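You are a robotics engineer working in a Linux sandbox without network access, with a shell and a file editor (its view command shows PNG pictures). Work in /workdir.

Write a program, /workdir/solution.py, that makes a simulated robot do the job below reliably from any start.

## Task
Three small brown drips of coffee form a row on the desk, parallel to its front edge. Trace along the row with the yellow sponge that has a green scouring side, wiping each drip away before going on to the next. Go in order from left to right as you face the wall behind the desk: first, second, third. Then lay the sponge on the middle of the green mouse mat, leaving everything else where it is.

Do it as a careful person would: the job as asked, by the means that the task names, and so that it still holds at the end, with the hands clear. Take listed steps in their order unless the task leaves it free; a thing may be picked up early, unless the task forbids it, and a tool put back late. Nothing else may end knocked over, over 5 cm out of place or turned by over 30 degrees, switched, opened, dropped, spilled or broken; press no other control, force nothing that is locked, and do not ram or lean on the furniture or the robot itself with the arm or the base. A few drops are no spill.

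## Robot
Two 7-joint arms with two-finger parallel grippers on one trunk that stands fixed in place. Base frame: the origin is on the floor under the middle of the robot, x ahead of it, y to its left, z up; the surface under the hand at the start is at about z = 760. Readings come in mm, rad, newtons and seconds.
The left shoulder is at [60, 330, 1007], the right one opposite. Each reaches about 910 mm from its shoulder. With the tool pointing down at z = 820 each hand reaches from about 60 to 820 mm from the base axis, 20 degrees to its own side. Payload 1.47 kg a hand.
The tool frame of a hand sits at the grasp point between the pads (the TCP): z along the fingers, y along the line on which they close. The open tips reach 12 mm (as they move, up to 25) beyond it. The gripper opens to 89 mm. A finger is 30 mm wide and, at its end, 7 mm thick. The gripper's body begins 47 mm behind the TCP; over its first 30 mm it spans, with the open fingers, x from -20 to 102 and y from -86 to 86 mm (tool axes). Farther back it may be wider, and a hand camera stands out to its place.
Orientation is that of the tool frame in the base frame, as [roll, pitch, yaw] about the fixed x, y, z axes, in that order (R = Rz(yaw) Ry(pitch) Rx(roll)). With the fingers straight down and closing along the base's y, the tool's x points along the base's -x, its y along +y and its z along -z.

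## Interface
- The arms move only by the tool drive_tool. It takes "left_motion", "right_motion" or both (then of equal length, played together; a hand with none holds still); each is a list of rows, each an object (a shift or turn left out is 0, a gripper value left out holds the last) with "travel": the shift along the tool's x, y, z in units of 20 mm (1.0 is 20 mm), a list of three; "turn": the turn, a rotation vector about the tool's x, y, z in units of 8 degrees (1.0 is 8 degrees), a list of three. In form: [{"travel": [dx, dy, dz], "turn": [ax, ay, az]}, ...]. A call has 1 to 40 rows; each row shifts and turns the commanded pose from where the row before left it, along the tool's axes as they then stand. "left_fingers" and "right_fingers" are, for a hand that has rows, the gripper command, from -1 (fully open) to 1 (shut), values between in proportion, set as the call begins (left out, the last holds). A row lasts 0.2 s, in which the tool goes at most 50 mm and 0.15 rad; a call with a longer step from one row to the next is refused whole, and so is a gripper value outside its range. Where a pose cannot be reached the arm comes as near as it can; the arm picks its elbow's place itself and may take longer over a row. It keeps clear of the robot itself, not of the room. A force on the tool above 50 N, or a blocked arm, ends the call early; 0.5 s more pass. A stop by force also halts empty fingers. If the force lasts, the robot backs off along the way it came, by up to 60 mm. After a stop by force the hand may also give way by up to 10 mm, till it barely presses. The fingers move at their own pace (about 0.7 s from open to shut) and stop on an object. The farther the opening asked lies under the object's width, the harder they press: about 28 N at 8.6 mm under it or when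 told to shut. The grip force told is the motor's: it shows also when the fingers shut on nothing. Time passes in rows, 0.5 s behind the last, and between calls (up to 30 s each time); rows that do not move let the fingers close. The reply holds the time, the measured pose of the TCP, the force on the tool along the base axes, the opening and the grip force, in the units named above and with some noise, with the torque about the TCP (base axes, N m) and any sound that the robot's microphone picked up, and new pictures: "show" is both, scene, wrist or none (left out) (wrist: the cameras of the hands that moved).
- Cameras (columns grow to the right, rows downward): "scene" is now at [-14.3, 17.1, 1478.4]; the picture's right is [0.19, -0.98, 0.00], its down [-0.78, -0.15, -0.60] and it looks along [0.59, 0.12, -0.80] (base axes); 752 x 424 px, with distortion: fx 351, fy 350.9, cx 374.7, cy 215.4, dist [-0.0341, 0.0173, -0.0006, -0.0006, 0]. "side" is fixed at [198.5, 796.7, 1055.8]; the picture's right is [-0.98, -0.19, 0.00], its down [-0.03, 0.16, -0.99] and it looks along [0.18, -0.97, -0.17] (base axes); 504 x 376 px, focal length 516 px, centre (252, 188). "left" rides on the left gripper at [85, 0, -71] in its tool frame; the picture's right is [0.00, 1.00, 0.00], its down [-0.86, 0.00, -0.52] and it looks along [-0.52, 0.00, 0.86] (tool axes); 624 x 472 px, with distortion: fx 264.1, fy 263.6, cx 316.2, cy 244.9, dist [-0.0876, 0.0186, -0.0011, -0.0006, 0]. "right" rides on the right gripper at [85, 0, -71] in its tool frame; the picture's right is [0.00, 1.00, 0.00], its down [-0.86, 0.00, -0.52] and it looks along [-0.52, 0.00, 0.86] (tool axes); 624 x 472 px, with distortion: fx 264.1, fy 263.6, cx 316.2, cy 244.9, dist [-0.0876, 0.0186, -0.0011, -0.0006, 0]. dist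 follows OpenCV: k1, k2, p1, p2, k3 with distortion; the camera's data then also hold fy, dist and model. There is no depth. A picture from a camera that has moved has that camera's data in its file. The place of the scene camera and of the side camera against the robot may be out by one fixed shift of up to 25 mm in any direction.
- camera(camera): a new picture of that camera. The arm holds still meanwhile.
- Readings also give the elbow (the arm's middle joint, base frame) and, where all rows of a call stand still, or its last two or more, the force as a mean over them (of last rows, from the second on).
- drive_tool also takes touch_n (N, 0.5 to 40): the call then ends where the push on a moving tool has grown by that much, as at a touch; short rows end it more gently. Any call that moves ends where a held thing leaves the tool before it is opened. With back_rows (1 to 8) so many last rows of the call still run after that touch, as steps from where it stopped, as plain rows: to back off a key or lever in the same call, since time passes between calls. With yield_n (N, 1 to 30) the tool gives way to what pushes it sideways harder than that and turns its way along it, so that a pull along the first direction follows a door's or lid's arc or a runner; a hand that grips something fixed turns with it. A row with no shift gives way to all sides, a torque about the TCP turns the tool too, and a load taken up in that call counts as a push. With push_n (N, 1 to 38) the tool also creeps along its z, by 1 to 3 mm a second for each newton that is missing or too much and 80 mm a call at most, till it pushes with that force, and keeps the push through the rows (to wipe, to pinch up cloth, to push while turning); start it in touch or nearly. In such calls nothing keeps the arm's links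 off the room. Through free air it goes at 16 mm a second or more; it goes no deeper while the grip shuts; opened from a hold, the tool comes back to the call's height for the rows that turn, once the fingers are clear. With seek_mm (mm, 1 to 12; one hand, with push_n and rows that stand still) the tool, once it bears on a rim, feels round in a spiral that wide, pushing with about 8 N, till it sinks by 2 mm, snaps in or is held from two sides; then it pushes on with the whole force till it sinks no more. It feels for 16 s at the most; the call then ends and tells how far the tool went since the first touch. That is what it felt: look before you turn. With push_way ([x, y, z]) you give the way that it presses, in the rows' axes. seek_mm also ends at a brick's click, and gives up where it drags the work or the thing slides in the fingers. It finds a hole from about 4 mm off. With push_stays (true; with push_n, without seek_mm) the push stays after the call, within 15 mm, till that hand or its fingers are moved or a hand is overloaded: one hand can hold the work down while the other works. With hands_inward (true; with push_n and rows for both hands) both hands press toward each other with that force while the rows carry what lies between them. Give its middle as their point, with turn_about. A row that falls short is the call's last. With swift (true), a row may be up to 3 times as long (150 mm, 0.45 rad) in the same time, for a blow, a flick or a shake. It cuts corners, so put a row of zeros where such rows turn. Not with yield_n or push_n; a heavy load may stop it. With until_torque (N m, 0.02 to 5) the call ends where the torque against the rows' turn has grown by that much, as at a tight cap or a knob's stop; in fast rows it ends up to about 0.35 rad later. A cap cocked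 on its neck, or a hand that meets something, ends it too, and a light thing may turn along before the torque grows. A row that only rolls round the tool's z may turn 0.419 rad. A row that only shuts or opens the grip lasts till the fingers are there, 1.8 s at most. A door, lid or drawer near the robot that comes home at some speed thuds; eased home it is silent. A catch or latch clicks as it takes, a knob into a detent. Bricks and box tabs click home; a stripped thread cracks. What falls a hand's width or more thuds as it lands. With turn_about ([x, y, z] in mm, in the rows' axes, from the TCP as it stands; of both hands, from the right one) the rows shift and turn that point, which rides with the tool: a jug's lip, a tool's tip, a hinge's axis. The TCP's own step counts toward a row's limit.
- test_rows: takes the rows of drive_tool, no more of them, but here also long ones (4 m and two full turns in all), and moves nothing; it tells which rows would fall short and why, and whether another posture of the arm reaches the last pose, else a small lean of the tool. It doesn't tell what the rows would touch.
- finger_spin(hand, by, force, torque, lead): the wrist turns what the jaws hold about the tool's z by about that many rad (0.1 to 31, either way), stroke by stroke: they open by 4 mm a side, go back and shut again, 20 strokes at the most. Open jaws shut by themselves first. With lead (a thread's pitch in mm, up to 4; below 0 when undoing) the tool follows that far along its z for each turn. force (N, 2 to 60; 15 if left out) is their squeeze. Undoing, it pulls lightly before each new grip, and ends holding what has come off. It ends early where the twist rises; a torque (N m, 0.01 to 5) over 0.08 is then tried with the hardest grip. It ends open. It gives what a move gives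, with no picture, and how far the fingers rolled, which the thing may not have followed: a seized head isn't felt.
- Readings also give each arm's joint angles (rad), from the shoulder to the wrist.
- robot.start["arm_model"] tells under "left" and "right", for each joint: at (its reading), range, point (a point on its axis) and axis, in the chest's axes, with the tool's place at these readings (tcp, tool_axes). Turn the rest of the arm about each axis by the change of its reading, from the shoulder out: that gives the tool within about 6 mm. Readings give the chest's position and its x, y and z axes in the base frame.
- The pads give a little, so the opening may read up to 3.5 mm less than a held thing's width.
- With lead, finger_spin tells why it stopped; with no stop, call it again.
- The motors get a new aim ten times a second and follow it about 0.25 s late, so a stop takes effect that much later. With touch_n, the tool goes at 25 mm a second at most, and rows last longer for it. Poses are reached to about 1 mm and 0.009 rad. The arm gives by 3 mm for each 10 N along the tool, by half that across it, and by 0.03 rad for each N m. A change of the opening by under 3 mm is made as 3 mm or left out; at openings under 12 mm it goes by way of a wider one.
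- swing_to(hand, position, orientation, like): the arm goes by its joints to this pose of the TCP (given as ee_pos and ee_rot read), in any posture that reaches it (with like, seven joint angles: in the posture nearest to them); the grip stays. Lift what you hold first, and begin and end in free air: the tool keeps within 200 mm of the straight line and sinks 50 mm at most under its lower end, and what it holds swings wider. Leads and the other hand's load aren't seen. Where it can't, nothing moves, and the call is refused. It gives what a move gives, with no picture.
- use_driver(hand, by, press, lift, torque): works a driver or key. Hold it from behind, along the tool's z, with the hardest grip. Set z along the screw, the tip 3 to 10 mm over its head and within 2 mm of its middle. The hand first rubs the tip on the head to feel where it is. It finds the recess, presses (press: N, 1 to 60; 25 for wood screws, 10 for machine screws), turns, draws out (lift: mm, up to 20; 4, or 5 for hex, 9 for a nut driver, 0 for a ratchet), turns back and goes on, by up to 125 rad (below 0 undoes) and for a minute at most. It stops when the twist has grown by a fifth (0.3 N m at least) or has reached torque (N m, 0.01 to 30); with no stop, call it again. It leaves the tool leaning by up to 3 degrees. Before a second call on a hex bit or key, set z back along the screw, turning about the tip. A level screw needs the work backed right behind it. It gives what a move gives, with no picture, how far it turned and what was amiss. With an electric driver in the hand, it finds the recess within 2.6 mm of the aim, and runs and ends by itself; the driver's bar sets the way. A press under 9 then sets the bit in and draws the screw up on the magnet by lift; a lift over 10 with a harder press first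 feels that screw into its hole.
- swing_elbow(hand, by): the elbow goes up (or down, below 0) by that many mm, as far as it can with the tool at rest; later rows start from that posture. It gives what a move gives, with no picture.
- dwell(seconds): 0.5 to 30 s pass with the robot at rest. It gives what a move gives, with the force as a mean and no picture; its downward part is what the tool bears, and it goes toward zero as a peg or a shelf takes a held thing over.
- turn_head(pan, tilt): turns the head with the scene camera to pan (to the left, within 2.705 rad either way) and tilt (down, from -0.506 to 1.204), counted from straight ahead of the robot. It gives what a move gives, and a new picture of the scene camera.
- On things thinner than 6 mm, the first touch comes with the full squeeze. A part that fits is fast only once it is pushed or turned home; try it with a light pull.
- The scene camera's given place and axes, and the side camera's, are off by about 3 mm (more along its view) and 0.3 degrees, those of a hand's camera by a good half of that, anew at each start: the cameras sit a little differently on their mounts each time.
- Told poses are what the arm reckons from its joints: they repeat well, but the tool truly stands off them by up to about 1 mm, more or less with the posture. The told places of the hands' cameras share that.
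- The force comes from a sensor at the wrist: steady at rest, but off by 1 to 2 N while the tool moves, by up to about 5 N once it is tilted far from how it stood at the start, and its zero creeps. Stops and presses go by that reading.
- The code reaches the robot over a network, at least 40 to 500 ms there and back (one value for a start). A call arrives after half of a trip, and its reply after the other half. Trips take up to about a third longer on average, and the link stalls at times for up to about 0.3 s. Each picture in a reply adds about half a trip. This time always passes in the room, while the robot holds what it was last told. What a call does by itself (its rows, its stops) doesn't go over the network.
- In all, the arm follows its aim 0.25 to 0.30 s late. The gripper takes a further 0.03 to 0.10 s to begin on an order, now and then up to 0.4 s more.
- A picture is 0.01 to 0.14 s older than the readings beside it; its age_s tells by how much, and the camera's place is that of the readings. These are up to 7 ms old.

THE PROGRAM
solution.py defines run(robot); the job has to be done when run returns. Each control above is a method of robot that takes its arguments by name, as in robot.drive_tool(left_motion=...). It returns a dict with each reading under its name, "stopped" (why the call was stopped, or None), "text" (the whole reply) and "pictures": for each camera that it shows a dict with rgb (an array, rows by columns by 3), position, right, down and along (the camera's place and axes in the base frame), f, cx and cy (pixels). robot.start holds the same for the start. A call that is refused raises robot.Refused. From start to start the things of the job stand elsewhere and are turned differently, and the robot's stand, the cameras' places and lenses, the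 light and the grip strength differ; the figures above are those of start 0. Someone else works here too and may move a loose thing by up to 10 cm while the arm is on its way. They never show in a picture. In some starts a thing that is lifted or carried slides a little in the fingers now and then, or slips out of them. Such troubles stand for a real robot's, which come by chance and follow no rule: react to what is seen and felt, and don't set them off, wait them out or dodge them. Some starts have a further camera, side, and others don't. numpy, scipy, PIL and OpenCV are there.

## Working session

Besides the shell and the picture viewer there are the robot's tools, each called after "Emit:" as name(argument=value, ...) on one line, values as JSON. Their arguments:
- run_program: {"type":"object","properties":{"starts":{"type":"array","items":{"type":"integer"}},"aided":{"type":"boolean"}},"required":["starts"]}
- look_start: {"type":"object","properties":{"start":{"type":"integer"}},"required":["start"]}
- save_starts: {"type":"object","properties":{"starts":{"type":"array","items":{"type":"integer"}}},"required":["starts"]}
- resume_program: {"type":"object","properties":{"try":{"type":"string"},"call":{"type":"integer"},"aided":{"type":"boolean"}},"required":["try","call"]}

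Start 0 reads:
time: 0.0
left_ee_pos: [486.7, 142.9, 974.6]
left_ee_rot: [3.142, 0.0, -3.141]
left_contact_force: [0.0, 0.0, 0.0]
left_wrist_torque: [0.0, 0.0, 0.0]
left_gripper_width: 88.8
left_grip_force: 0.0
left_joint angles: [0.3, -0.017, 0.113, 2.039, 0.002, 1.119, -2.73]
left_elbow: [103.0, 310.0, 1301.0]
right_ee_pos: [394.0, -244.0, 1052.5]
right_ee_rot: [-3.14, 0.0, 3.136]
right_contact_force: [0.0, 0.0, 0.0]
right_wrist_torque: [0.0, 0.0, 0.0]
right_gripper_width: 88.8
right_grip_force: 0.1
right_joint angles: [1.307, -0.707, -0.759, 2.204, -0.466, 1.501, -2.419]
right_elbow: [52.9, -494.9, 1254.8]
chest position: [0.2, -0.1, 1007.0]
chest axes: [[1.0, -0.0002, 0.0], [0.0002, 1.0, 0.0], [0.0, 0.0, 1.0]]
head pan, tilt: [0.194, 0.923]
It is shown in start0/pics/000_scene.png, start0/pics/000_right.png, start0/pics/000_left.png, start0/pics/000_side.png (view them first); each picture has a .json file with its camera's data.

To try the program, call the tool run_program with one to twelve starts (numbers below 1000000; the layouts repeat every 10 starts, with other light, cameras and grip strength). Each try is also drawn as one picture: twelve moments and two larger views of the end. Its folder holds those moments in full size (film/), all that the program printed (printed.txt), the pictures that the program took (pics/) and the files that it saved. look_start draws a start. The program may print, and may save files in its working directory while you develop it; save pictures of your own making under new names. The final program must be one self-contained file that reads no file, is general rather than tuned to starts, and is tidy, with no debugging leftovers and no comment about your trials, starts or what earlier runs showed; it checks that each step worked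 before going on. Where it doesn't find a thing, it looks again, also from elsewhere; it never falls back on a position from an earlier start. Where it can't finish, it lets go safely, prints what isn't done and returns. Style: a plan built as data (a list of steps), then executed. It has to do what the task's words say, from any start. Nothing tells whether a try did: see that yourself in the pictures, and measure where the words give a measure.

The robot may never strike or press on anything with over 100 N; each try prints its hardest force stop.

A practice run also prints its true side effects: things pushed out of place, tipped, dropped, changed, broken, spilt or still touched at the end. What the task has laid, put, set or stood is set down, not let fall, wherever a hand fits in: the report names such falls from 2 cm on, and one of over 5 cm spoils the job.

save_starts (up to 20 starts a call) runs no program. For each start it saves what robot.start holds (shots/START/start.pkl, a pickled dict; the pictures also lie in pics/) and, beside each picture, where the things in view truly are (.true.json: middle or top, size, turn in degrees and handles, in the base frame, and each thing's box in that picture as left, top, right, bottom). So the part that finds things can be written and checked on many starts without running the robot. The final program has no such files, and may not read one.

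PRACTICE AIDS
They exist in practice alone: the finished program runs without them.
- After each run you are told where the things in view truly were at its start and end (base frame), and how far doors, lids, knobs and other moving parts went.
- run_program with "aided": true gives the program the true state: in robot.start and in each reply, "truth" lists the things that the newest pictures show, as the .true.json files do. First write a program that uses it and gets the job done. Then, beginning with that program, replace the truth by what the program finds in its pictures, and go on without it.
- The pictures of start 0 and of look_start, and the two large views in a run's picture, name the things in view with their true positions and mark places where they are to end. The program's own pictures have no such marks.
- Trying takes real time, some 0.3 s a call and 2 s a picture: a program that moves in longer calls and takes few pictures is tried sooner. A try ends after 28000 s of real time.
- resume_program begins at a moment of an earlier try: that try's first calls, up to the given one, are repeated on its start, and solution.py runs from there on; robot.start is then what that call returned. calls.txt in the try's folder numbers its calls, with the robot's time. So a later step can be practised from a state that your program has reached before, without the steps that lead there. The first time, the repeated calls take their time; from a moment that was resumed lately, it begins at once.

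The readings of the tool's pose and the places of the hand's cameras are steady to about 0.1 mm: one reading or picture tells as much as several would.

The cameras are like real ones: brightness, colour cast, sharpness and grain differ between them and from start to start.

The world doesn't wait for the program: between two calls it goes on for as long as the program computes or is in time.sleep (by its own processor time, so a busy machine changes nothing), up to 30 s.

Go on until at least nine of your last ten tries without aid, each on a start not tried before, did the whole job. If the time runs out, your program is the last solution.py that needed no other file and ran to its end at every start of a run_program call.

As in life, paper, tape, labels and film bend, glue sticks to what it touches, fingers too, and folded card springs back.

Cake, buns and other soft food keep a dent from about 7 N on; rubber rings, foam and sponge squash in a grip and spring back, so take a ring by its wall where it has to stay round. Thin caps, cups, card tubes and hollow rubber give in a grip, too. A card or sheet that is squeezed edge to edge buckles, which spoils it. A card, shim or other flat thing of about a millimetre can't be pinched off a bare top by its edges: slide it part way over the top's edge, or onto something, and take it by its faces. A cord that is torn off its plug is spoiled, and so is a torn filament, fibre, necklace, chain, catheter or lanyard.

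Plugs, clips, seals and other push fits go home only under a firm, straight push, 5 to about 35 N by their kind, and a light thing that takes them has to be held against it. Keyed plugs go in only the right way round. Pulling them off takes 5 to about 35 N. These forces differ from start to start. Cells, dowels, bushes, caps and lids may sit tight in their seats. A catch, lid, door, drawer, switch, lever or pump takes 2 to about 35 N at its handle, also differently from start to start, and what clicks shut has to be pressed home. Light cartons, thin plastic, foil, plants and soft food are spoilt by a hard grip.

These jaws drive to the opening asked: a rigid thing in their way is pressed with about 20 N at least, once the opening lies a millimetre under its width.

```bash
cd /workdir; ls -laR . | head -50; cat start0/pics/*.json; nproc; python3 -c "import cv2, scipy, numpy; print(cv2.__version__, scipy.__version__, numpy.__version__)"
```

```text
.:
total 16
drwxr-xr-x  4 agent agent 4096 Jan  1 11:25 .
drwxr-xr-x 22 root  root  4096 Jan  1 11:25 ..
drwxr-xr-x  2 agent agent 4096 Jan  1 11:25 pics
drwxr-xr-x  3 agent agent 4096 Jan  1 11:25 start0

./pics:
total 8
drwxr-xr-x 2 agent agent 4096 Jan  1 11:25 .
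drwxr-xr-x 4 agent agent 4096 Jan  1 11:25 ..

./start0:
total 12
drwxr-xr-x 3 agent agent 4096 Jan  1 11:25 .
drwxr-xr-x 4 agent agent 4096 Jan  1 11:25 ..
drwxr-xr-x 2 agent agent 4096 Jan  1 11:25 pics

./start0/pics:
total 1448
drwxr-xr-x 2 agent agent   4096 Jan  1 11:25 .
drwxr-xr-x 3 agent agent   4096 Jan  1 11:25 ..
-rw-r--r-- 1 agent agent    275 Jan  1  1970 000_left.json
-rw-r--r-- 1 agent agent 315636 Jan  1  1970 000_left.png
-rw-r--r-- 1 agent agent    276 Jan  1  1970 000_right.json
-rw-r--r-- 1 agent agent 458631 Jan  1  1970 000_right.png
-rw-r--r-- 1 agent agent    274 Jan  1  1970 000_scene.json
-rw-r--r-- 1 agent agent 412780 Jan  1  1970 000_scene.png
-rw-r--r-- 1 agent agent    195 Jan  1  1970 000_side.json
-rw-r--r-- 1 agent agent 262685 Jan  1  1970 000_side.png
{"position": [402.5, 143.7, 1045.6], "right": [-0.0005, 1.0, -0.0013], "down": [0.8563, 0.0011, 0.5166], "along": [0.5166, -0.0008, -0.8563], "f": 264.1, "cx": 316.2, "cy": 244.9, "fy": 263.6, "dist": [-0.0876, 0.0186, -0.0011, -0.0006, 0], "model": "radial", "age_s": 0.035}{"position": [309.1, -243.0, 1123.3], "right": [0.0039, 1.0, -0.0028], "down": [0.8563, -0.0019, 0.5164], "along": [0.5164, -0.0044, -0.8563], "f": 264.1, "cx": 316.2, "cy": 244.9, "fy": 263.6, "dist": [-0.0876, 0.0186, -0.0011, -0.0006, 0], "model": "radial", "age_s": 0.035}{"position": [-14.3, 17.1, 1478.4], "right": [0.1915, -0.9815, 0.0], "down": [-0.7829, -0.1527, -0.6031], "along": [0.592, 0.1155, -0.7977], "f": 351.0, "cx": 374.7, "cy": 215.4, "fy": 350.9, "dist": [-0.0341, 0.0173, -0.0006, -0.0006, 0], "model": "radial", "age_s": 0.046}{"position": [198.5, 796.7, 1055.8], "right": [-0.9824, -0.187, 0.0], "down": [-0.0312, 0.1638, -0.986], "along": [0.1844, -0.9686, -0.1667], "f": 516.5, "cx": 252.0, "cy": 188.0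, "age_s": 0.018}2
4.12.0 1.16.1 2.3.5
```

View /workdir/start0/pics/000_scene.png

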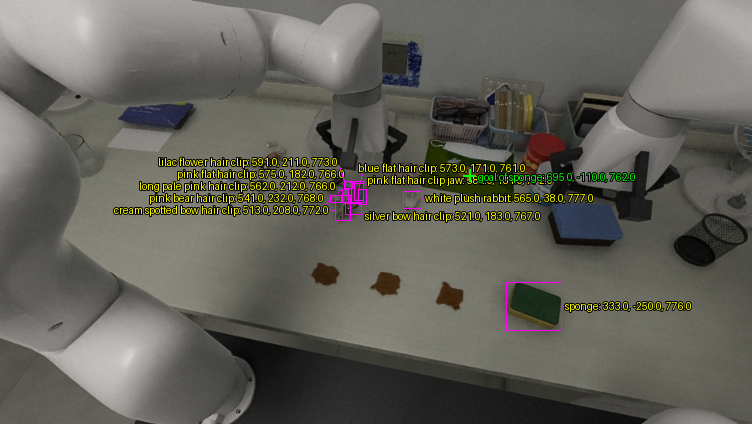

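View /workdir/start0/pics/000_right.png

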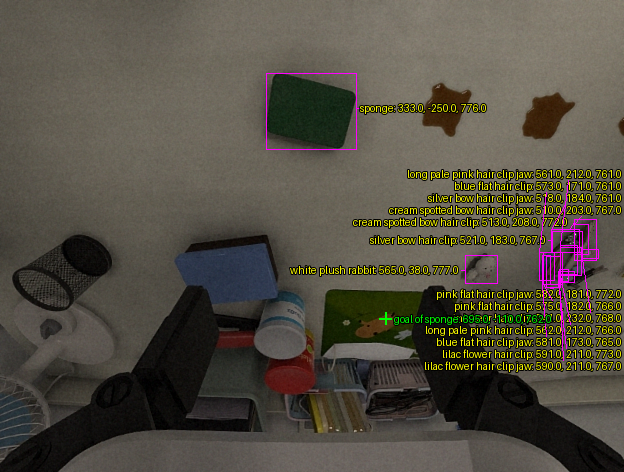

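View /workdir/start0/pics/000_left.png

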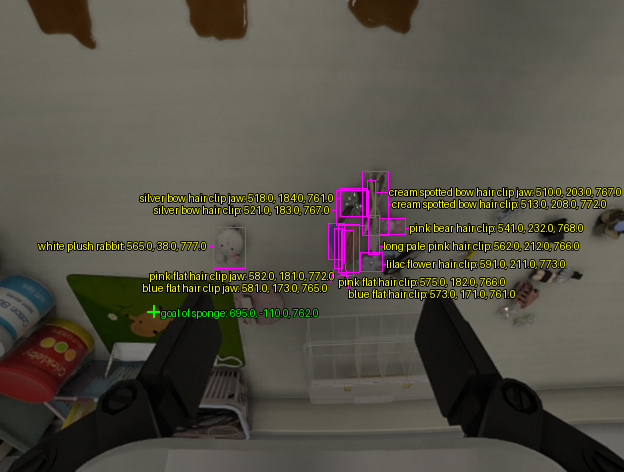

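View /workdir/start0/pics/000_side.png

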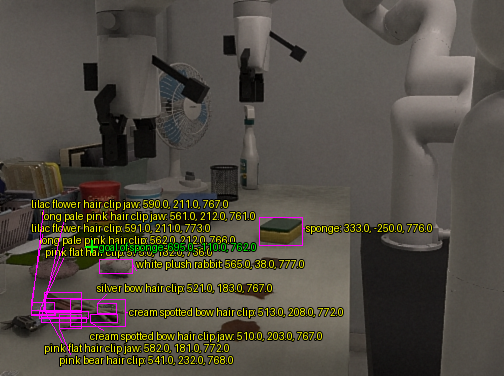

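Emit:
save_starts(starts=[0,1,2,3,4,5,6,7,8,9,10,11,12,13,14,15,16,17,18,19])

```text
shots/0: start.pkl, pics/000_scene.true.json, pics/000_right.true.json, pics/000_left.true.json, pics/000_side.true.json
shots/1: start.pkl, pics/000_scene.true.json, pics/000_right.true.json, pics/000_left.true.json, pics/000_side.true.json
shots/2: start.pkl, pics/000_scene.true.json, pics/000_right.true.json, pics/000_left.true.json, pics/000_side.true.json
shots/3: start.pkl, pics/000_scene.true.json, pics/000_right.true.json, pics/000_left.true.json, pics/000_side.true.json
shots/4: start.pkl, pics/000_scene.true.json, pics/000_right.true.json, pics/000_left.true.json, pics/000_side.true.json
shots/5: start.pkl, pics/000_scene.true.json, pics/000_right.true.json, pics/000_left.true.json, pics/000_side.true.json
shots/6: start.pkl, pics/000_scene.true.json, pics/000_right.true.json, pics/000_left.true.json, pics/000_side.true.json
shots/7: start.pkl, pics/000_scene.true.json, pics/000_right.true.json, pics/000_left.true.json, pics/000_side.true.json
shots/8: start.pkl, pics/000_scene.true.json, pics/000_right.true.json, pics/000_left.true.json, pics/000_side.true.json
shots/9: start.pkl, pics/000_scene.true.json, pics/000_right.true.json, pics/000_left.true.json, pics/000_side.true.json
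shots/10: start.pkl, pics/000_scene.true.json, pics/000_right.true.json, pics/000_left.true.json, pics/000_side.true.json
shots/11: start.pkl, pics/000_scene.true.json, pics/000_right.true.json, pics/000_left.true.json, pics/000_side.true.json
shots/12: start.pkl, pics/000_scene.true.json, pics/000_right.true.json, pics/000_left.true.json, pics/000_side.true.json
shots/13: start.pkl, pics/000_scene.true.json, pics/000_right.true.json, pics/000_left.true.json, pics/000_side.true.json
shots/14: start.pkl, pics/000_scene.true.json, pics/000_right.true.json, pics/000_left.true.json, pics/000_side.true.json
shots/15: start.pkl, pics/000_scene.true.json, pics/000_right.true.json, pics/000_left.true.json, pics/000_side.true.json
shots/16: start.pkl, pics/000_scene.true.json, pics/000_right.true.json, pics/000_left.true.json, pics/000_side.true.json
shots/17: start.pkl, pics/000_scene.true.json, pics/000_right.true.json, pics/000_left.true.json, pics/000_side.true.json
shots/18: start.pkl, pics/000_scene.true.json, pics/000_right.true.json, pics/000_left.true.json, pics/000_side.true.json
shots/19: start.pkl, pics/000_scene.true.json, pics/000_right.true.json, pics/000_left.true.json, pics/000_side.true.json
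```

```bash
cd /workdir; ls shots/0 shots/0/pics; cat shots/0/pics/000_scene.true.json; echo; python3 -c "
import pickle, numpy as np
d=pickle.load(open('shots/0/start.pkl','rb'))
for k,v in d.items():
    if k=='pictures':
        for c,p in v.items(): print(c,{a:(b.shape if a=='rgb' else b) for a,b in p.items()})
    else: print(k,repr(v))
"
```

```text
shots/0:
pics
start.pkl

shots/0/pics:
000_left.json
000_left.png
000_left.true.json
000_right.json
000_right.png
000_right.true.json
000_scene.json
000_scene.png
000_scene.true.json
000_side.json
000_side.png
000_side.true.json
{"time_s": 0.0, "things": [{"name": "sponge", "centre": [333.0, -250.0, 776.0], "corners": [[372.0, -213.0, 789.0], [314.0, -200.0, 763.0], [294.0, -287.0, 763.0], [352.0, -300.0, 777.0]], "top_z": 792.0, "box": [506, 282, 561, 330]}, {"name": "green mouse mat", "top": [695.0, -110.0, 762.0], "size": [200.0, 120.0], "yaw": -90.0}, {"name": "silver bow hair clip", "centre": [521.0, 183.0, 767.0], "size": [50.0, 30.0, 11.0], "yaw": -33.0, "tilt": 3, "foot_top_z": [761.0, 773.0], "box": [345, 203, 361, 214]}, {"name": "cream spotted bow hair clip", "centre": [513.0, 208.0, 772.0], "size": [75.0, 28.0, 11.0], "yaw": -2.0, "tilt": 29, "foot_top_z": [754.0, 790.0], "box": [335, 195, 350, 220]}, {"name": "cream spotted bow hair clip jaw", "centre": [510.0, 203.0, 767.0], "handles": [[492.0, 204.0, 763.0]], "moves": "turns", "axis": [0.11, 0.88, -0.46], "pivot": [503.0, 205.0, 767.0], "now": -0.0, "shut_open": [0.0, 24.0]}, {"name": "silver bow hair clip jaw", "centre": [518.0, 184.0, 761.0], "handles": [[503.0, 193.0, 760.0]], "moves": "turns", "axis": [0.54, 0.84, -0.05], "pivot": [513.0, 187.0, 763.0], "now": -0.0, "shut_open": [0.0, 24.0]}, {"name": "pink flat hair clip jaw", "centre": [582.0, 181.0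, 772.0], "handles": [[603.0, 178.0, 779.0]], "moves": "turns", "axis": [0.16, 0.98, -0.06], "pivot": [594.0, 179.0, 773.0], "now": -0.0, "shut_open": [0.0, 26.0], "box": [354, 181, 363, 200]}, {"name": "pink flat hair clip", "centre": [575.0, 182.0, 766.0], "size": [64.0, 21.0, 2.0], "yaw": 171.0, "tilt": 10, "foot_top_z": [759.0, 773.0], "box": [351, 183, 363, 202]}, {"name": "pink bear hair clip", "centre": [541.0, 232.0, 768.0], "size": [28.0, 18.0, 12.0], "yaw": -89.0, "tilt": 0, "foot_top_z": [761.0, 774.0], "box": [330, 195, 341, 202]}, {"name": "long pale pink hair clip", "centre": [562.0, 212.0, 766.0], "size": [70.0, 12.0, 9.0], "yaw": 1.0, "tilt": 0, "foot_top_z": [761.0, 771.0], "box": [342, 189, 348, 202]}, {"name": "blue flat hair clip jaw", "centre": [581.0, 173.0, 765.0], "handles": [[602.0, 178.0, 769.0]], "moves": "turns", "axis": [-0.23, 0.97, 0.0], "pivot": [592.0, 176.0, 764.0], "now": -0.0, "shut_open": [0.0, 26.0]}, {"name": "blue flat hair clip", "centre": [573.0, 171.0, 761.0], "size": [64.0, 21.0, 2.0], "yaw": -167.0, "tilt": 0, "foot_top_z": [760.0, 762.0], "box": [358, 189, 366, 204]}, {"name": "lilac flower hair clip", "centre": [591.0, 211.0, 773.0], "size": [30.0, 27.0, 11.0], "yaw": 12.0, "tilt": 6, "foot_top_z": [766.0, 780.0], "box": [344, 181, 352, 188]}, {"name": "long pale pink hair clip jaw", "centre": [561.0, 212.0, 761.0], "handles": [[535.0, 212.0, 760.0]], "moves": "turns", "axis": [-0.01, 1.0, 0.0], "pivot": [548.0, 212.0, 763.0], "now": -0.0, "shut_open": [0.0, 24.0]}, {"name": "white plush rabbit", "centre": [565.0, 38.0, 777.0], "corners": [[596.0, 36.0, 773.0], [546.0, 52.0, 778.0], [543.0, 35.0, 775.0], [591.0, 18.0, 773.0]], "top_z": 788.0, "box": [403, 191, 421, 208]}, {"name": "lilac flower hair clip jaw", "centre": [590.0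, 211.0, 767.0], "handles": [[578.0, 209.0, 767.0]], "moves": "turns", "axis": [-0.2, 0.98, 0.02], "pivot": [585.0, 210.0, 770.0], "now": -0.0, "shut_open": [0.0, 24.0]}]}
stopped None
text 'time: 0.0\nleft_ee_pos: [486.7, 142.9, 974.6]\nleft_ee_rot: [3.142, 0.0, -3.141]\nleft_contact_force: [0.0, 0.0, 0.0]\nleft_wrist_torque: [0.0, 0.0, 0.0]\nleft_gripper_width: 88.8\nleft_grip_force: 0.0\nleft_joint angles: [0.3, -0.017, 0.113, 2.039, 0.002, 1.119, -2.73]\nleft_elbow: [103.0, 310.0, 1301.0]\nright_ee_pos: [394.0, -244.0, 1052.5]\nright_ee_rot: [-3.14, 0.0, 3.136]\nright_contact_force: [0.0, 0.0, 0.0]\nright_wrist_torque: [0.0, 0.0, 0.0]\nright_gripper_width: 88.8\nright_grip_force: 0.1\nright_joint angles: [1.307, -0.707, -0.759, 2.204, -0.466, 1.501, -2.419]\nright_elbow: [52.9, -494.9, 1254.8]\nchest position: [0.2, -0.1, 1007.0]\nchest axes: [[1.0, -0.0002, 0.0], [0.0002, 1.0, 0.0], [0.0, 0.0, 1.0]]\nhead pan, tilt: [0.194, 0.923]'
time 0.0
left_ee_pos [486.7, 142.9, 974.6]
left_ee_rot [3.142, 0.0, -3.141]
left_contact_force [0.0, 0.0, 0.0]
left_wrist_torque [0.0, 0.0, 0.0]
left_gripper_width 88.8
left_grip_force 0.0
left_joint angles [0.3, -0.017, 0.113, 2.039, 0.002, 1.119, -2.73]
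left_elbow [103.0, 310.0, 1301.0]
right_ee_pos [394.0, -244.0, 1052.5]
right_ee_rot [-3.14, 0.0, 3.136]
right_contact_force [0.0, 0.0, 0.0]
right_wrist_torque [0.0, 0.0, 0.0]
right_gripper_width 88.8
right_grip_force 0.1
right_joint angles [1.307, -0.707, -0.759, 2.204, -0.466, 1.501, -2.419]
right_elbow [52.9, -494.9, 1254.8]
chest position [0.2, -0.1, 1007.0]
chest axes [[1.0, -0.0002, 0.0], [0.0002, 1.0, 0.0], [0.0, 0.0, 1.0]]
head pan, tilt [0.194, 0.923]
scene {'position': array([ -14.3,   17.1, 1478.4]), 'right': array([ 0.1915, -0.9815,  0.    ]), 'down': array([-0.7829, -0.1527, -0.6031]), 'along': array([ 0.592 ,  0.1155, -0.7977]), 'f': 351.0, 'cx': 374.7, 'cy': 215.4, 'fy': 350.9, 'dist': array([-0.0341,  0.0173, -0.0006, -0.0006,  0.    ]), 'model': 'radial', 'age_s': 0.046, 'rgb': (424, 752, 3)}
right {'position': array([ 309.1, -243. , 1123.3]), 'right': array([ 0.0039,  1.    , -0.0028]), 'down': array([ 0.8563, -0.0019,  0.5164]), 'along': array([ 0.5164, -0.0044, -0.8563]), 'f': 264.1, 'cx': 316.2, 'cy': 244.9, 'fy': 263.6, 'dist': array([-0.0876,  0.0186, -0.0011, -0.0006,  0.    ]), 'model': 'radial', 'age_s': 0.035, 'rgb': (472, 624, 3)}
left {'position': array([ 402.5,  143.7, 1045.6]), 'right': array([-5.0e-04,  1.0e+00, -1.3e-03]), 'down': array([0.8563, 0.0011, 0.5166]), 'along': array([ 5.166e-01, -8.000e-04, -8.563e-01]), 'f': 264.1, 'cx': 316.2, 'cy': 244.9, 'fy': 263.6, 'dist': array([-0.0876,  0.0186, -0.0011, -0.0006,  0.    ]), 'model': 'radial', 'age_s': 0.035, 'rgb': (472, 624, 3)}
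side {'position': array([ 198.5,  796.7, 1055.8]), 'right': array([-0.9824, -0.187 ,  0.    ]), 'down': array([-0.0312,  0.1638, -0.986 ]), 'along': array([ 0.1844, -0.9686, -0.1667]), 'f': 516.5, 'cx': 252.0, 'cy': 188.0, 'age_s': 0.018, 'rgb': (376, 504, 3)}
arm_model {'left': {'at': [0.29932, -0.01676, 0.11275, 2.0382, 0.00244, 1.11945, -2.73022], 'range': [[-3.05433, 3.05433], [-2.02458, 2.05949], [-3.05433, 3.05433], [-0.05236, 3.15905], [-3.05433, 3.05433], [-1.65806, 3.10669], [-3.05433, 3.05433]], 'point': [[60.0, 330.0, 0.0], [60.0, 330.0, 0.0], [55.3, 331.4, 293.0], [103.4, 310.4, 293.8], [416.9, 173.5, 214.4], [416.9, 173.5, 214.4], [486.6, 143.1, 117.4]], 'axis': [[0.0, 0.0, -1.0], [0.2949, 0.9555, 0.0], [0.016, -0.0049, -0.9999], [0.4006, 0.9163, 0.0019], [-0.8251, 0.3598, 0.4357], [0.3996, 0.9167, -0.0004], [-0.0003, 0.0006, 1.0]], 'slides': [False, False, False, False, False, False, False], 'tcp': [486.6, 143.0, -32.4], 'tool_axes': [[-1.0, -0.0002, -0.0003], [-0.0002, 1.0, -0.0006], [0.0003, -0.0006, -1.0]]}, 'right': {'at': [1.30708, -0.70633, -0.75852, 2.20435, -0.466, 1.50168, -2.41903], 'range': [[-3.05433, 3.05433], [-2.02458, 2.05949], [-3.05433, 3.05433], [-0.05236, 3.15905], [-3.05433, 3.05433], [-1.65806, 3.10669], [-3.05433, 3.05433]], 'point': [[60.0, -330.0, 0.0], [60.0, -330.0, 0.0], [10.4, -513.6, 222.9], [52.9, -495.0, 247.6], [336.7, -293.2, 292.5], [336.7, -293.2, 292.5], [393.9, -243.4, 195.4]], 'axis': [[0.0, 0.0, 1.0], [-0.9654, 0.2606, 0.0], [-0.1691, -0.6266, 0.7608], [-0.5644, 0.6944, 0.4465], [0.7513, 0.6561, -0.0707], [-0.6579, 0.7531, -0.0019], [-0.0001, -0.0025, -1.0]], 'slides': [False, False, False, False, False, False, False], 'tcp': [393.9, -243.8, 45.6], 'tool_axes': [[-1.0, 0.0045, 0.0], [0.0045, 1.0, -0.0025], [-0.0001, -0.0025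, -1.0]]}}
```

```bash
cd /workdir; mkdir -p w; cat > w/mont.py <<'E'
import pickle, numpy as np, cv2, sys
def load(s): return pickle.load(open(f'/workdir/shots/{s}/start.pkl','rb'))
if __name__=='__main__':
  for cam in ['scene','right','left']:
    for g in range(0,20,4 if cam=='scene' else 6):
        n=4 if cam=='scene' else 6
        ims=[]
        for s in range(g,g+n):
            if s>=20: ims.append(ims[-1]*0); continue
            im=load(s)['pictures'][cam]['rgb'][:,:,::-1].copy()
            cv2.putText(im,str(s),(5,25),0,0.8,(0,255,255),2); ims.append(im)
        k=n//2
        cv2.imwrite(f'w/m_{cam}_{g}.png',np.vstack([np.hstack(ims[:k]),np.hstack(ims[k:])]))
E
python3 w/mont.py; python3 -c "
import json,pickle
for s in range(20):
    d=pickle.load(open(f'shots/{s}/start.pkl','rb'))
    t={}
    for c in ['scene','right','left','side']:
        try: j=json.load(open(f'shots/{s}/pics/000_{c}.true.json'))
        except Exception: continue
        t[c]=j
    print(s,d['left_ee_pos'],d['right_ee_pos'],list(d['pictures']),d['pictures']['scene']['position'],d['pictures']['scene']['f'],d['pictures']['right']['f'])
"
```

```text
0 [486.7, 142.9, 974.6] [394.0, -244.0, 1052.5] ['scene', 'right', 'left', 'side'] [ -14.3   17.1 1478.4] 351.0 264.1
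1 [425.4, 182.6, 1052.6] [587.4, -284.8, 985.3] ['scene', 'right', 'left', 'side'] [ -16.3  -33.9 1481.8] 289.6 264.1
2 [426.4, 179.8, 1027.7] [425.5, -182.8, 1063.7] ['scene', 'right', 'left', 'side'] [ -20.6   16.5 1471.6] 288.0 264.1
3 [429.9, 171.5, 1012.8] [409.2, -216.5, 1063.9] ['scene', 'right', 'left', 'side'] [ -19.1   13.3 1472.5] 341.0 264.1
4 [401.9, 229.7, 1052.7] [442.8, -134.3, 1062.2] ['scene', 'right', 'left', 'side'] [ -33.4   29.7 1464.1] 322.3 264.1
5 [461.6, 268.9, 999.4] [445.6, -123.8, 1014.5] ['scene', 'right', 'left', 'side'] [ -28.5  -25.5 1466.7] 332.8 264.1
6 [611.6, 168.8, 971.6] [395.5, -239.9, 1051.0] ['scene', 'right', 'left', 'side'] [ -37.3  -33.2 1462.5] 299.1 264.1
7 [483.9, 268.1, 975.3] [441.3, -139.3, 994.2] ['scene', 'right', 'left', 'side'] [ -20.6   10.8 1470.8] 331.1 264.1
8 [440.2, 302.4, 1049.1] [452.0, -97.7, 972.5] ['scene', 'right', 'left', 'side'] [  -6.9  -16.3 1487.7] 330.9 264.1
9 [383.0, 260.0, 1070.3] [379.2, -97.1, 1061.5] ['scene', 'right', 'left', 'side'] [ -17.4  -13.7 1474.4] 263.7 264.1
10 [466.9, 189.5, 972.6] [449.3, -276.8, 1004.1] ['scene', 'right', 'left', 'side'] [ -24.4  -35.5 1474. ] 312.7 264.1
11 [471.9, 250.8, 980.2] [425.7, -180.3, 1029.3] ['scene', 'right', 'left', 'side'] [ -28.7  -27.1 1466.9] 284.4 264.1
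12 [572.2, 240.6, 995.3] [477.5, -197.5, 972.6] ['scene', 'right', 'left', 'side'] [  -6.1   21.2 1490.3] 267.9 264.1
13 [438.6, 147.7, 988.1] [436.4, -155.4, 994.6] ['scene', 'right', 'left', 'side'] [ -13.6  -33.3 1484.8] 269.3 264.1
14 [535.9, 323.0, 971.1] [441.8, -138.3, 1017.6] ['scene', 'right', 'left', 'side'] [ -18.2   12.2 1473.3] 333.5 264.1
15 [421.0, 192.8, 1059.5] [433.0, -164.6, 1058.9] ['scene', 'right', 'left', 'side'] [-1.4000e+00  4.3000e+00  1.4941e+03] 302.8 264.1
16 [445.6, 125.8, 1059.4] [376.1, -269.7, 1078.3] ['scene', 'right', 'left', 'side'] [ -12.1   -5.6 1479.3] 303.0 264.1
17 [422.8, 187.3, 1017.4] [430.2, -171.1, 1055.0] ['scene', 'right', 'left', 'side'] [ -23.1   14.7 1468.9] 320.3 264.1
18 [426.5, 320.8, 1001.4] [447.4, -119.4, 1018.0] ['scene', 'right', 'left', 'side'] [ -26.4   44.9 1476.7] 275.4 264.1
19 [415.6, 204.1, 1014.7] [435.1, -158.5, 1070.0] ['scene', 'right', 'left', 'side'] [ -17.4    6.5 1473.4] 342.9 264.1
```

```bash
cd /workdir; ls w; ls
```

```text
m_left_0.png
m_left_12.png
m_left_18.png
m_left_6.png
m_right_0.png
m_right_12.png
m_right_18.png
m_right_6.png
m_scene_0.png
m_scene_12.png
m_scene_16.png
m_scene_4.png
m_scene_8.png
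mont.py
pics
shots
start0
w
```

View /workdir/w/m_scene_0.png

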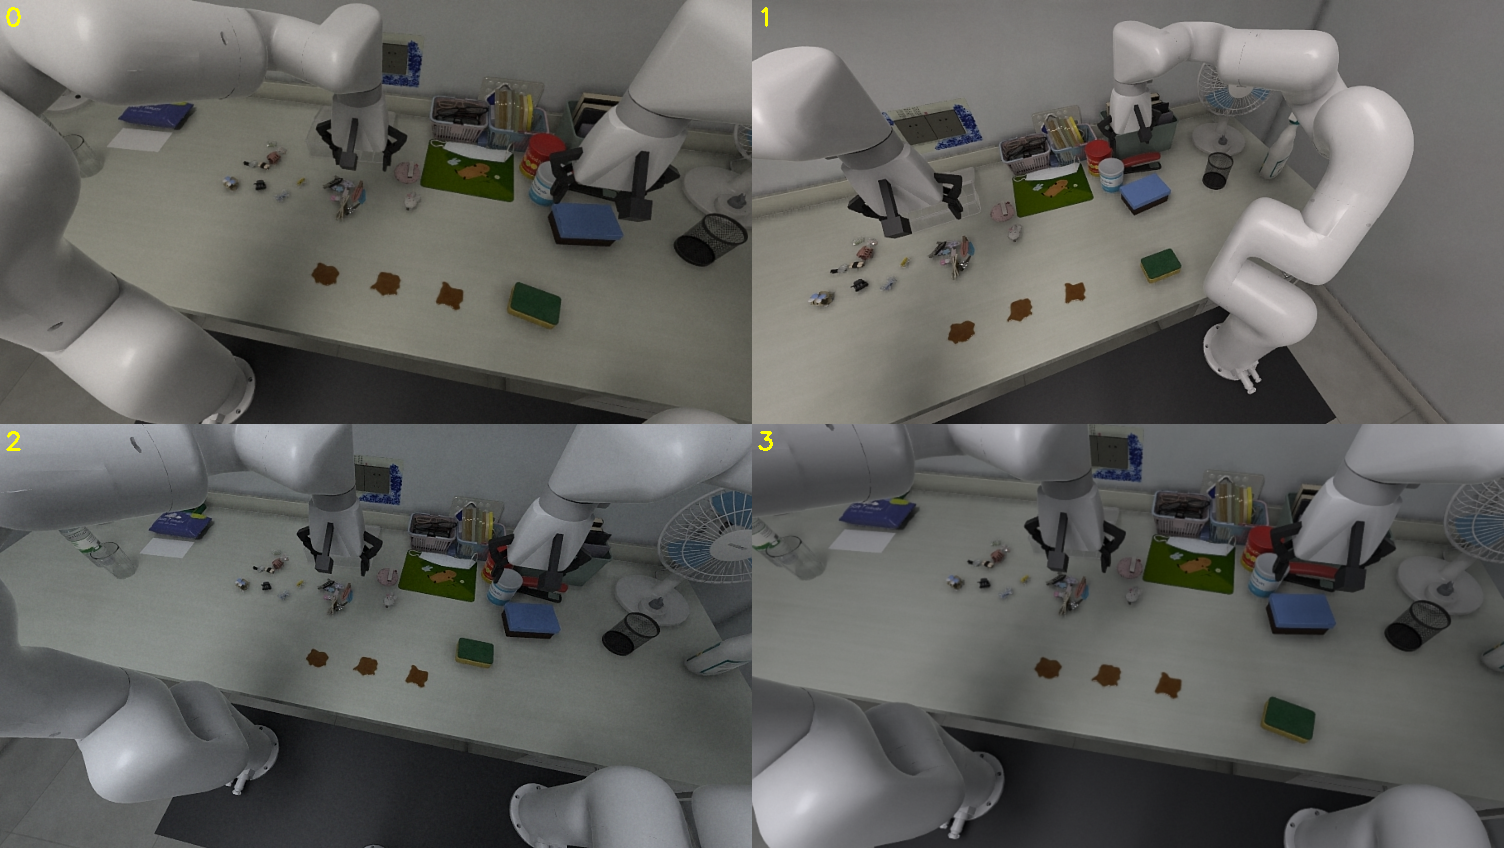

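View /workdir/w/m_scene_4.png

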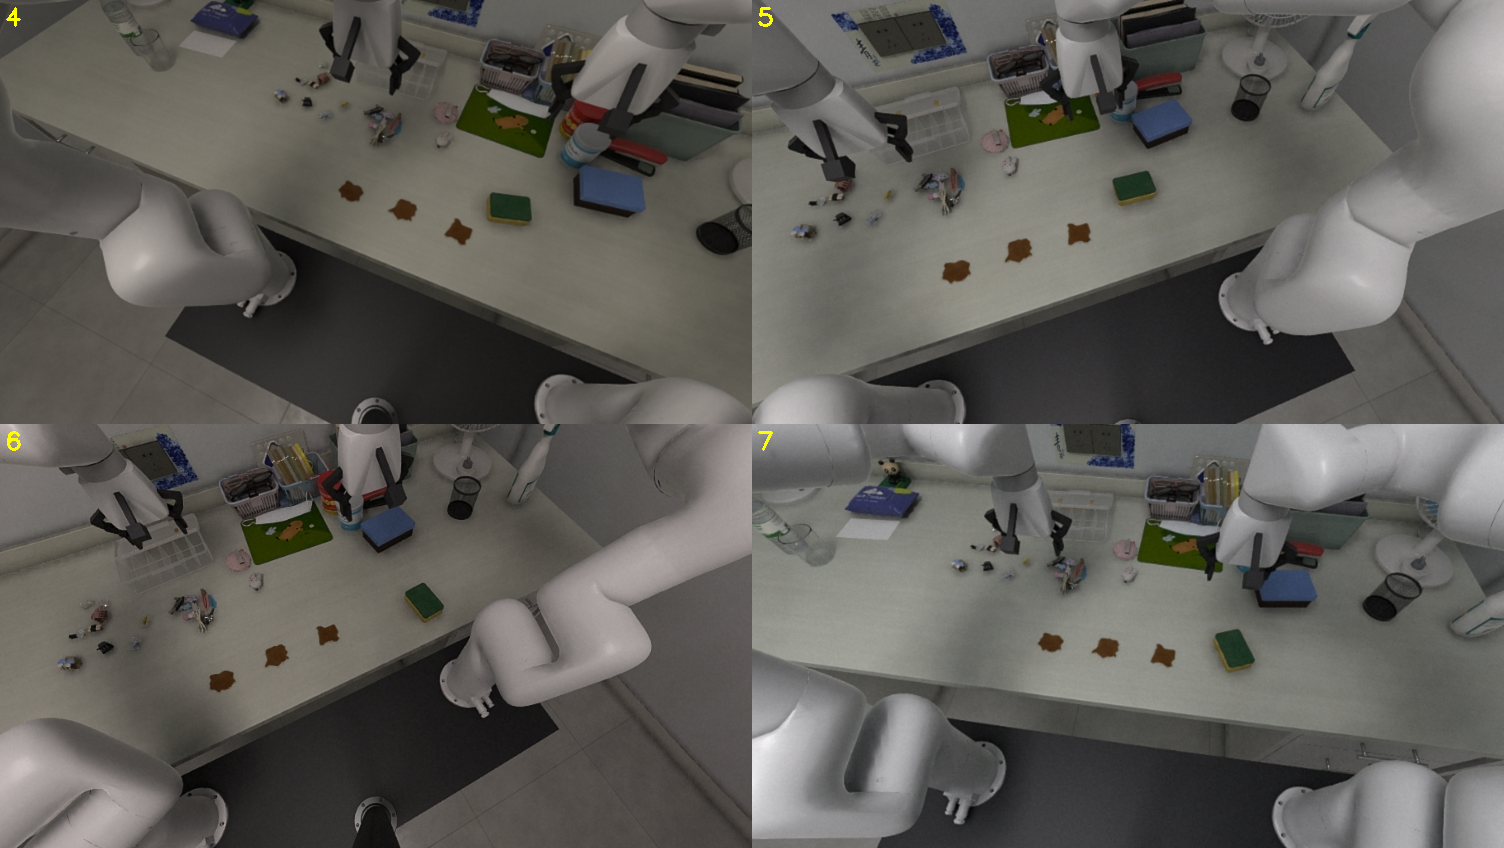

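View /workdir/w/m_scene_8.png

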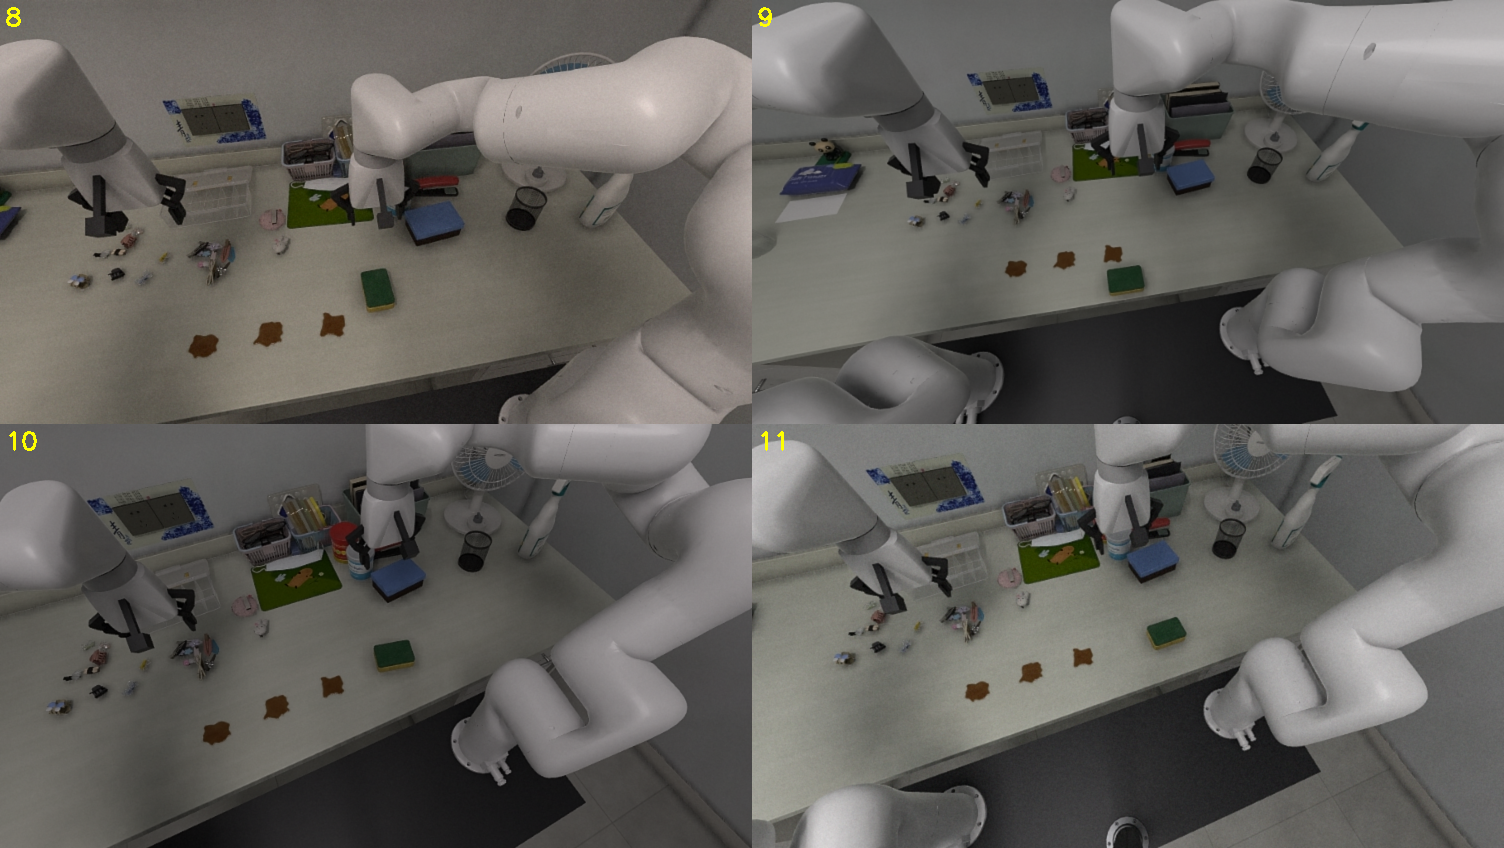

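```bash
cd /workdir; python3 -c "
import json,pickle,numpy as np
for s in range(20):
    d=pickle.load(open(f'shots/{s}/start.pkl','rb'))
    t={}
    for c in ['scene','right','left','side']:
        try: j=json.load(open(f'shots/{s}/pics/000_{c}.true.json'))
        except Exception: continue
        for th in j['things']: t[th['name']]=th
    sp=t['sponge']; m=t.get('green mouse mat')
    print(s,{k:v for k,v in sp.items() if k not in('name','box')},'|',m and (m['top'],m['yaw']), t.get('white plush rabbit',{}).get('centre'), d['head pan, tilt'], d['right_ee_rot'])
print(list(t))
"
```

```text
0 {'centre': [333.0, -250.0, 776.0], 'corners': [[372.0, -213.0, 789.0], [314.0, -200.0, 763.0], [294.0, -287.0, 763.0], [352.0, -300.0, 777.0]], 'top_z': 792.0} | ([695.0, -110.0, 762.0], -90.0) [565.0, 38.0, 777.0] [0.194, 0.923] [-3.14, 0.0, 3.136]
1 {'centre': [310.0, -265.0, 776.0], 'corners': [[341.0, -309.0, 763.0], [339.0, -220.0, 777.0], [279.0, -221.0, 763.0], [281.0, -310.0, 763.0]], 'top_z': 792.0} | ([695.0, -60.0, 762.0], -90.0) None [-0.377, 0.887] [3.141, 0.0, 3.14]
2 {'centre': [424.0, -174.0, 776.0], 'corners': [[456.0, -130.0, 763.0], [396.0, -128.0, 763.0], [392.0, -218.0, 777.0], [452.0, -220.0, 763.0]], 'top_z': 792.0} | ([695.0, -60.0, 762.0], -90.0) [565.0, 88.0, 777.0] [0.201, 1.002] [-3.142, 0.002, 3.14]
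3 {'centre': [282.0, -280.0, 776.0], 'corners': [[322.0, -244.0, 777.0], [264.0, -229.0, 763.0], [242.0, -316.0, 763.0], [300.0, -331.0, 763.0]], 'top_z': 792.0} | ([695.0, -60.0, 762.0], -90.0) [565.0, 88.0, 777.0] [0.161, 0.991] [3.14, 0.0, 3.138]
4 {'centre': [424.0, -119.0, 776.0], 'corners': [[465.0, -155.0, 763.0], [441.0, -68.0, 763.0], [383.0, -83.0, 763.0], [407.0, -170.0, 789.0]], 'top_z': 792.0} | ([695.0, -60.0, 762.0], -90.0) None [0.408, 1.096] [3.141, 0.0, 3.142]
5 {'centre': [394.0, -189.0, 776.0], 'corners': [[426.0, -146.0, 789.0], [366.0, -143.0, 763.0], [362.0, -232.0, 763.0], [422.0, -235.0, 763.0]], 'top_z': 792.0} | ([695.0, -60.0, 762.0], -90.0) None [-0.333, 1.063] [-3.141, 0.0, -3.141]
6 {'centre': [291.0, -344.0, 776.0], 'corners': [[338.0, -370.0, 763.0], [333.0, -310.0, 777.0], [244.0, -318.0, 789.0], [249.0, -378.0, 763.0]], 'top_z': 792.0} | ([695.0, -110.0, 762.0], -90.0) None [-0.473, 1.119] [3.142, 0.0, 3.141]
7 {'centre': [407.0, -192.0, 776.0], 'corners': [[460.0, -203.0, 763.0], [437.0, -148.0, 763.0], [354.0, -181.0, 777.0], [377.0, -237.0, 763.0]], 'top_z': 792.0} | ([745.0, -60.0, 762.0], -90.0) None [0.133, 1.012] [3.141, -0.002, -3.142]
8 {'centre': [390.0, -91.0, 776.0], 'corners': [[436.0, -120.0, 763.0], [434.0, -60.0, 777.0], [344.0, -63.0, 789.0], [346.0, -122.0, 763.0]], 'top_z': 792.0} | ([695.0, -10.0, 762.0], -90.0) None [-0.171, 0.824] [3.141, 0.0, -3.142]
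9 {'centre': [236.0, -51.0, 776.0], 'corners': [[266.0, -96.0, 763.0], [266.0, -6.0, 763.0], [206.0, -6.0, 763.0], [206.0, -96.0, 789.0]], 'top_z': 792.0} | ([695.0, -60.0, 762.0], -90.0) None [-0.161, 0.969] [-3.141, -0.002, 3.142]
10 {'centre': [333.0, -250.0, 776.0], 'corners': [[372.0, -213.0, 789.0], [314.0, -200.0, 763.0], [294.0, -287.0, 763.0], [352.0, -300.0, 777.0]], 'top_z': 792.0} | ([695.0, -110.0, 762.0], -90.0) None [-0.429, 0.974] [-3.141, 0.0, -3.141]
11 {'centre': [310.0, -265.0, 776.0], 'corners': [[341.0, -309.0, 763.0], [339.0, -220.0, 777.0], [279.0, -221.0, 763.0], [281.0, -310.0, 763.0]], 'top_z': 792.0} | ([695.0, -60.0, 762.0], -90.0) None [-0.353, 1.059] [3.141, 0.002, -3.141]
12 {'centre': [424.0, -174.0, 776.0], 'corners': [[456.0, -130.0, 763.0], [396.0, -128.0, 763.0], [392.0, -218.0, 777.0], [452.0, -220.0, 763.0]], 'top_z': 792.0} | ([695.0, -60.0, 762.0], -90.0) None [0.216, 0.798] [-3.142, 0.0, 3.14]
13 {'centre': [282.0, -280.0, 776.0], 'corners': [[322.0, -244.0, 777.0], [264.0, -229.0, 763.0], [242.0, -316.0, 763.0], [300.0, -331.0, 763.0]], 'top_z': 792.0} | ([695.0, -60.0, 762.0], -90.0) [565.0, 88.0, 777.0] [-0.36, 0.853] [3.141, 0.002, 3.14]
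14 {'centre': [424.0, -119.0, 776.0], 'corners': [[464.0, -155.0, 763.0], [441.0, -68.0, 763.0], [383.0, -84.0, 763.0], [407.0, -170.0, 789.0]], 'top_z': 792.0} | ([695.0, -60.0, 762.0], -90.0) None [0.145, 0.981] [-3.14, 0.0, 3.14]
15 {'centre': [394.0, -189.0, 776.0], 'corners': [[426.0, -146.0, 789.0], [366.0, -143.0, 763.0], [362.0, -232.0, 763.0], [421.0, -235.0, 763.0]], 'top_z': 792.0} | ([695.0, -60.0, 762.0], -90.0) [565.0, 88.0, 777.0] [0.044, 0.757] [3.141, 0.002, 3.14]
16 {'centre': [291.0, -344.0, 776.0], 'corners': [[338.0, -370.0, 763.0], [333.0, -310.0, 777.0], [244.0, -318.0, 789.0], [249.0, -378.0, 763.0]], 'top_z': 792.0} | ([695.0, -110.0, 762.0], -90.0) [565.0, 38.0, 777.0] [-0.061, 0.913] [-3.142, 0.002, 3.14]
17 {'centre': [407.0, -192.0, 776.0], 'corners': [[460.0, -203.0, 763.0], [437.0, -148.0, 763.0], [354.0, -181.0, 777.0], [377.0, -237.0, 763.0]], 'top_z': 792.0} | ([745.0, -60.0, 762.0], -90.0) [615.0, 88.0, 777.0] [0.185, 1.035] [-3.141, 0.001, -3.142]
18 {'centre': [390.0, -91.0, 776.0], 'corners': [[436.0, -120.0, 763.0], [434.0, -60.0, 777.0], [344.0, -63.0, 789.0], [346.0, -122.0, 763.0]], 'top_z': 792.0} | ([695.0, -10.0, 762.0], -90.0) None [0.536, 0.941] [-3.14, 0.0, 3.14]
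19 {'centre': [236.0, -51.0, 776.0], 'corners': [[266.0, -96.0, 763.0], [266.0, -6.0, 763.0], [206.0, -6.0, 763.0], [206.0, -96.0, 789.0]], 'top_z': 792.0} | ([695.0, -60.0, 762.0], -90.0) [565.0, 88.0, 777.0] [0.077, 0.979] [-3.141, 0.002, 3.141]
['sponge', 'green mouse mat', 'cream spotted bow hair clip', 'silver bow hair clip', 'cream spotted bow hair clip jaw', 'silver bow hair clip jaw', 'pink bear hair clip', 'long pale pink hair clip', 'pink flat hair clip jaw', 'pink flat hair clip', 'long pale pink hair clip jaw', 'blue flat hair clip', 'blue flat hair clip jaw', 'lilac flower hair clip', 'white plush rabbit', 'blue star hair clip']
```

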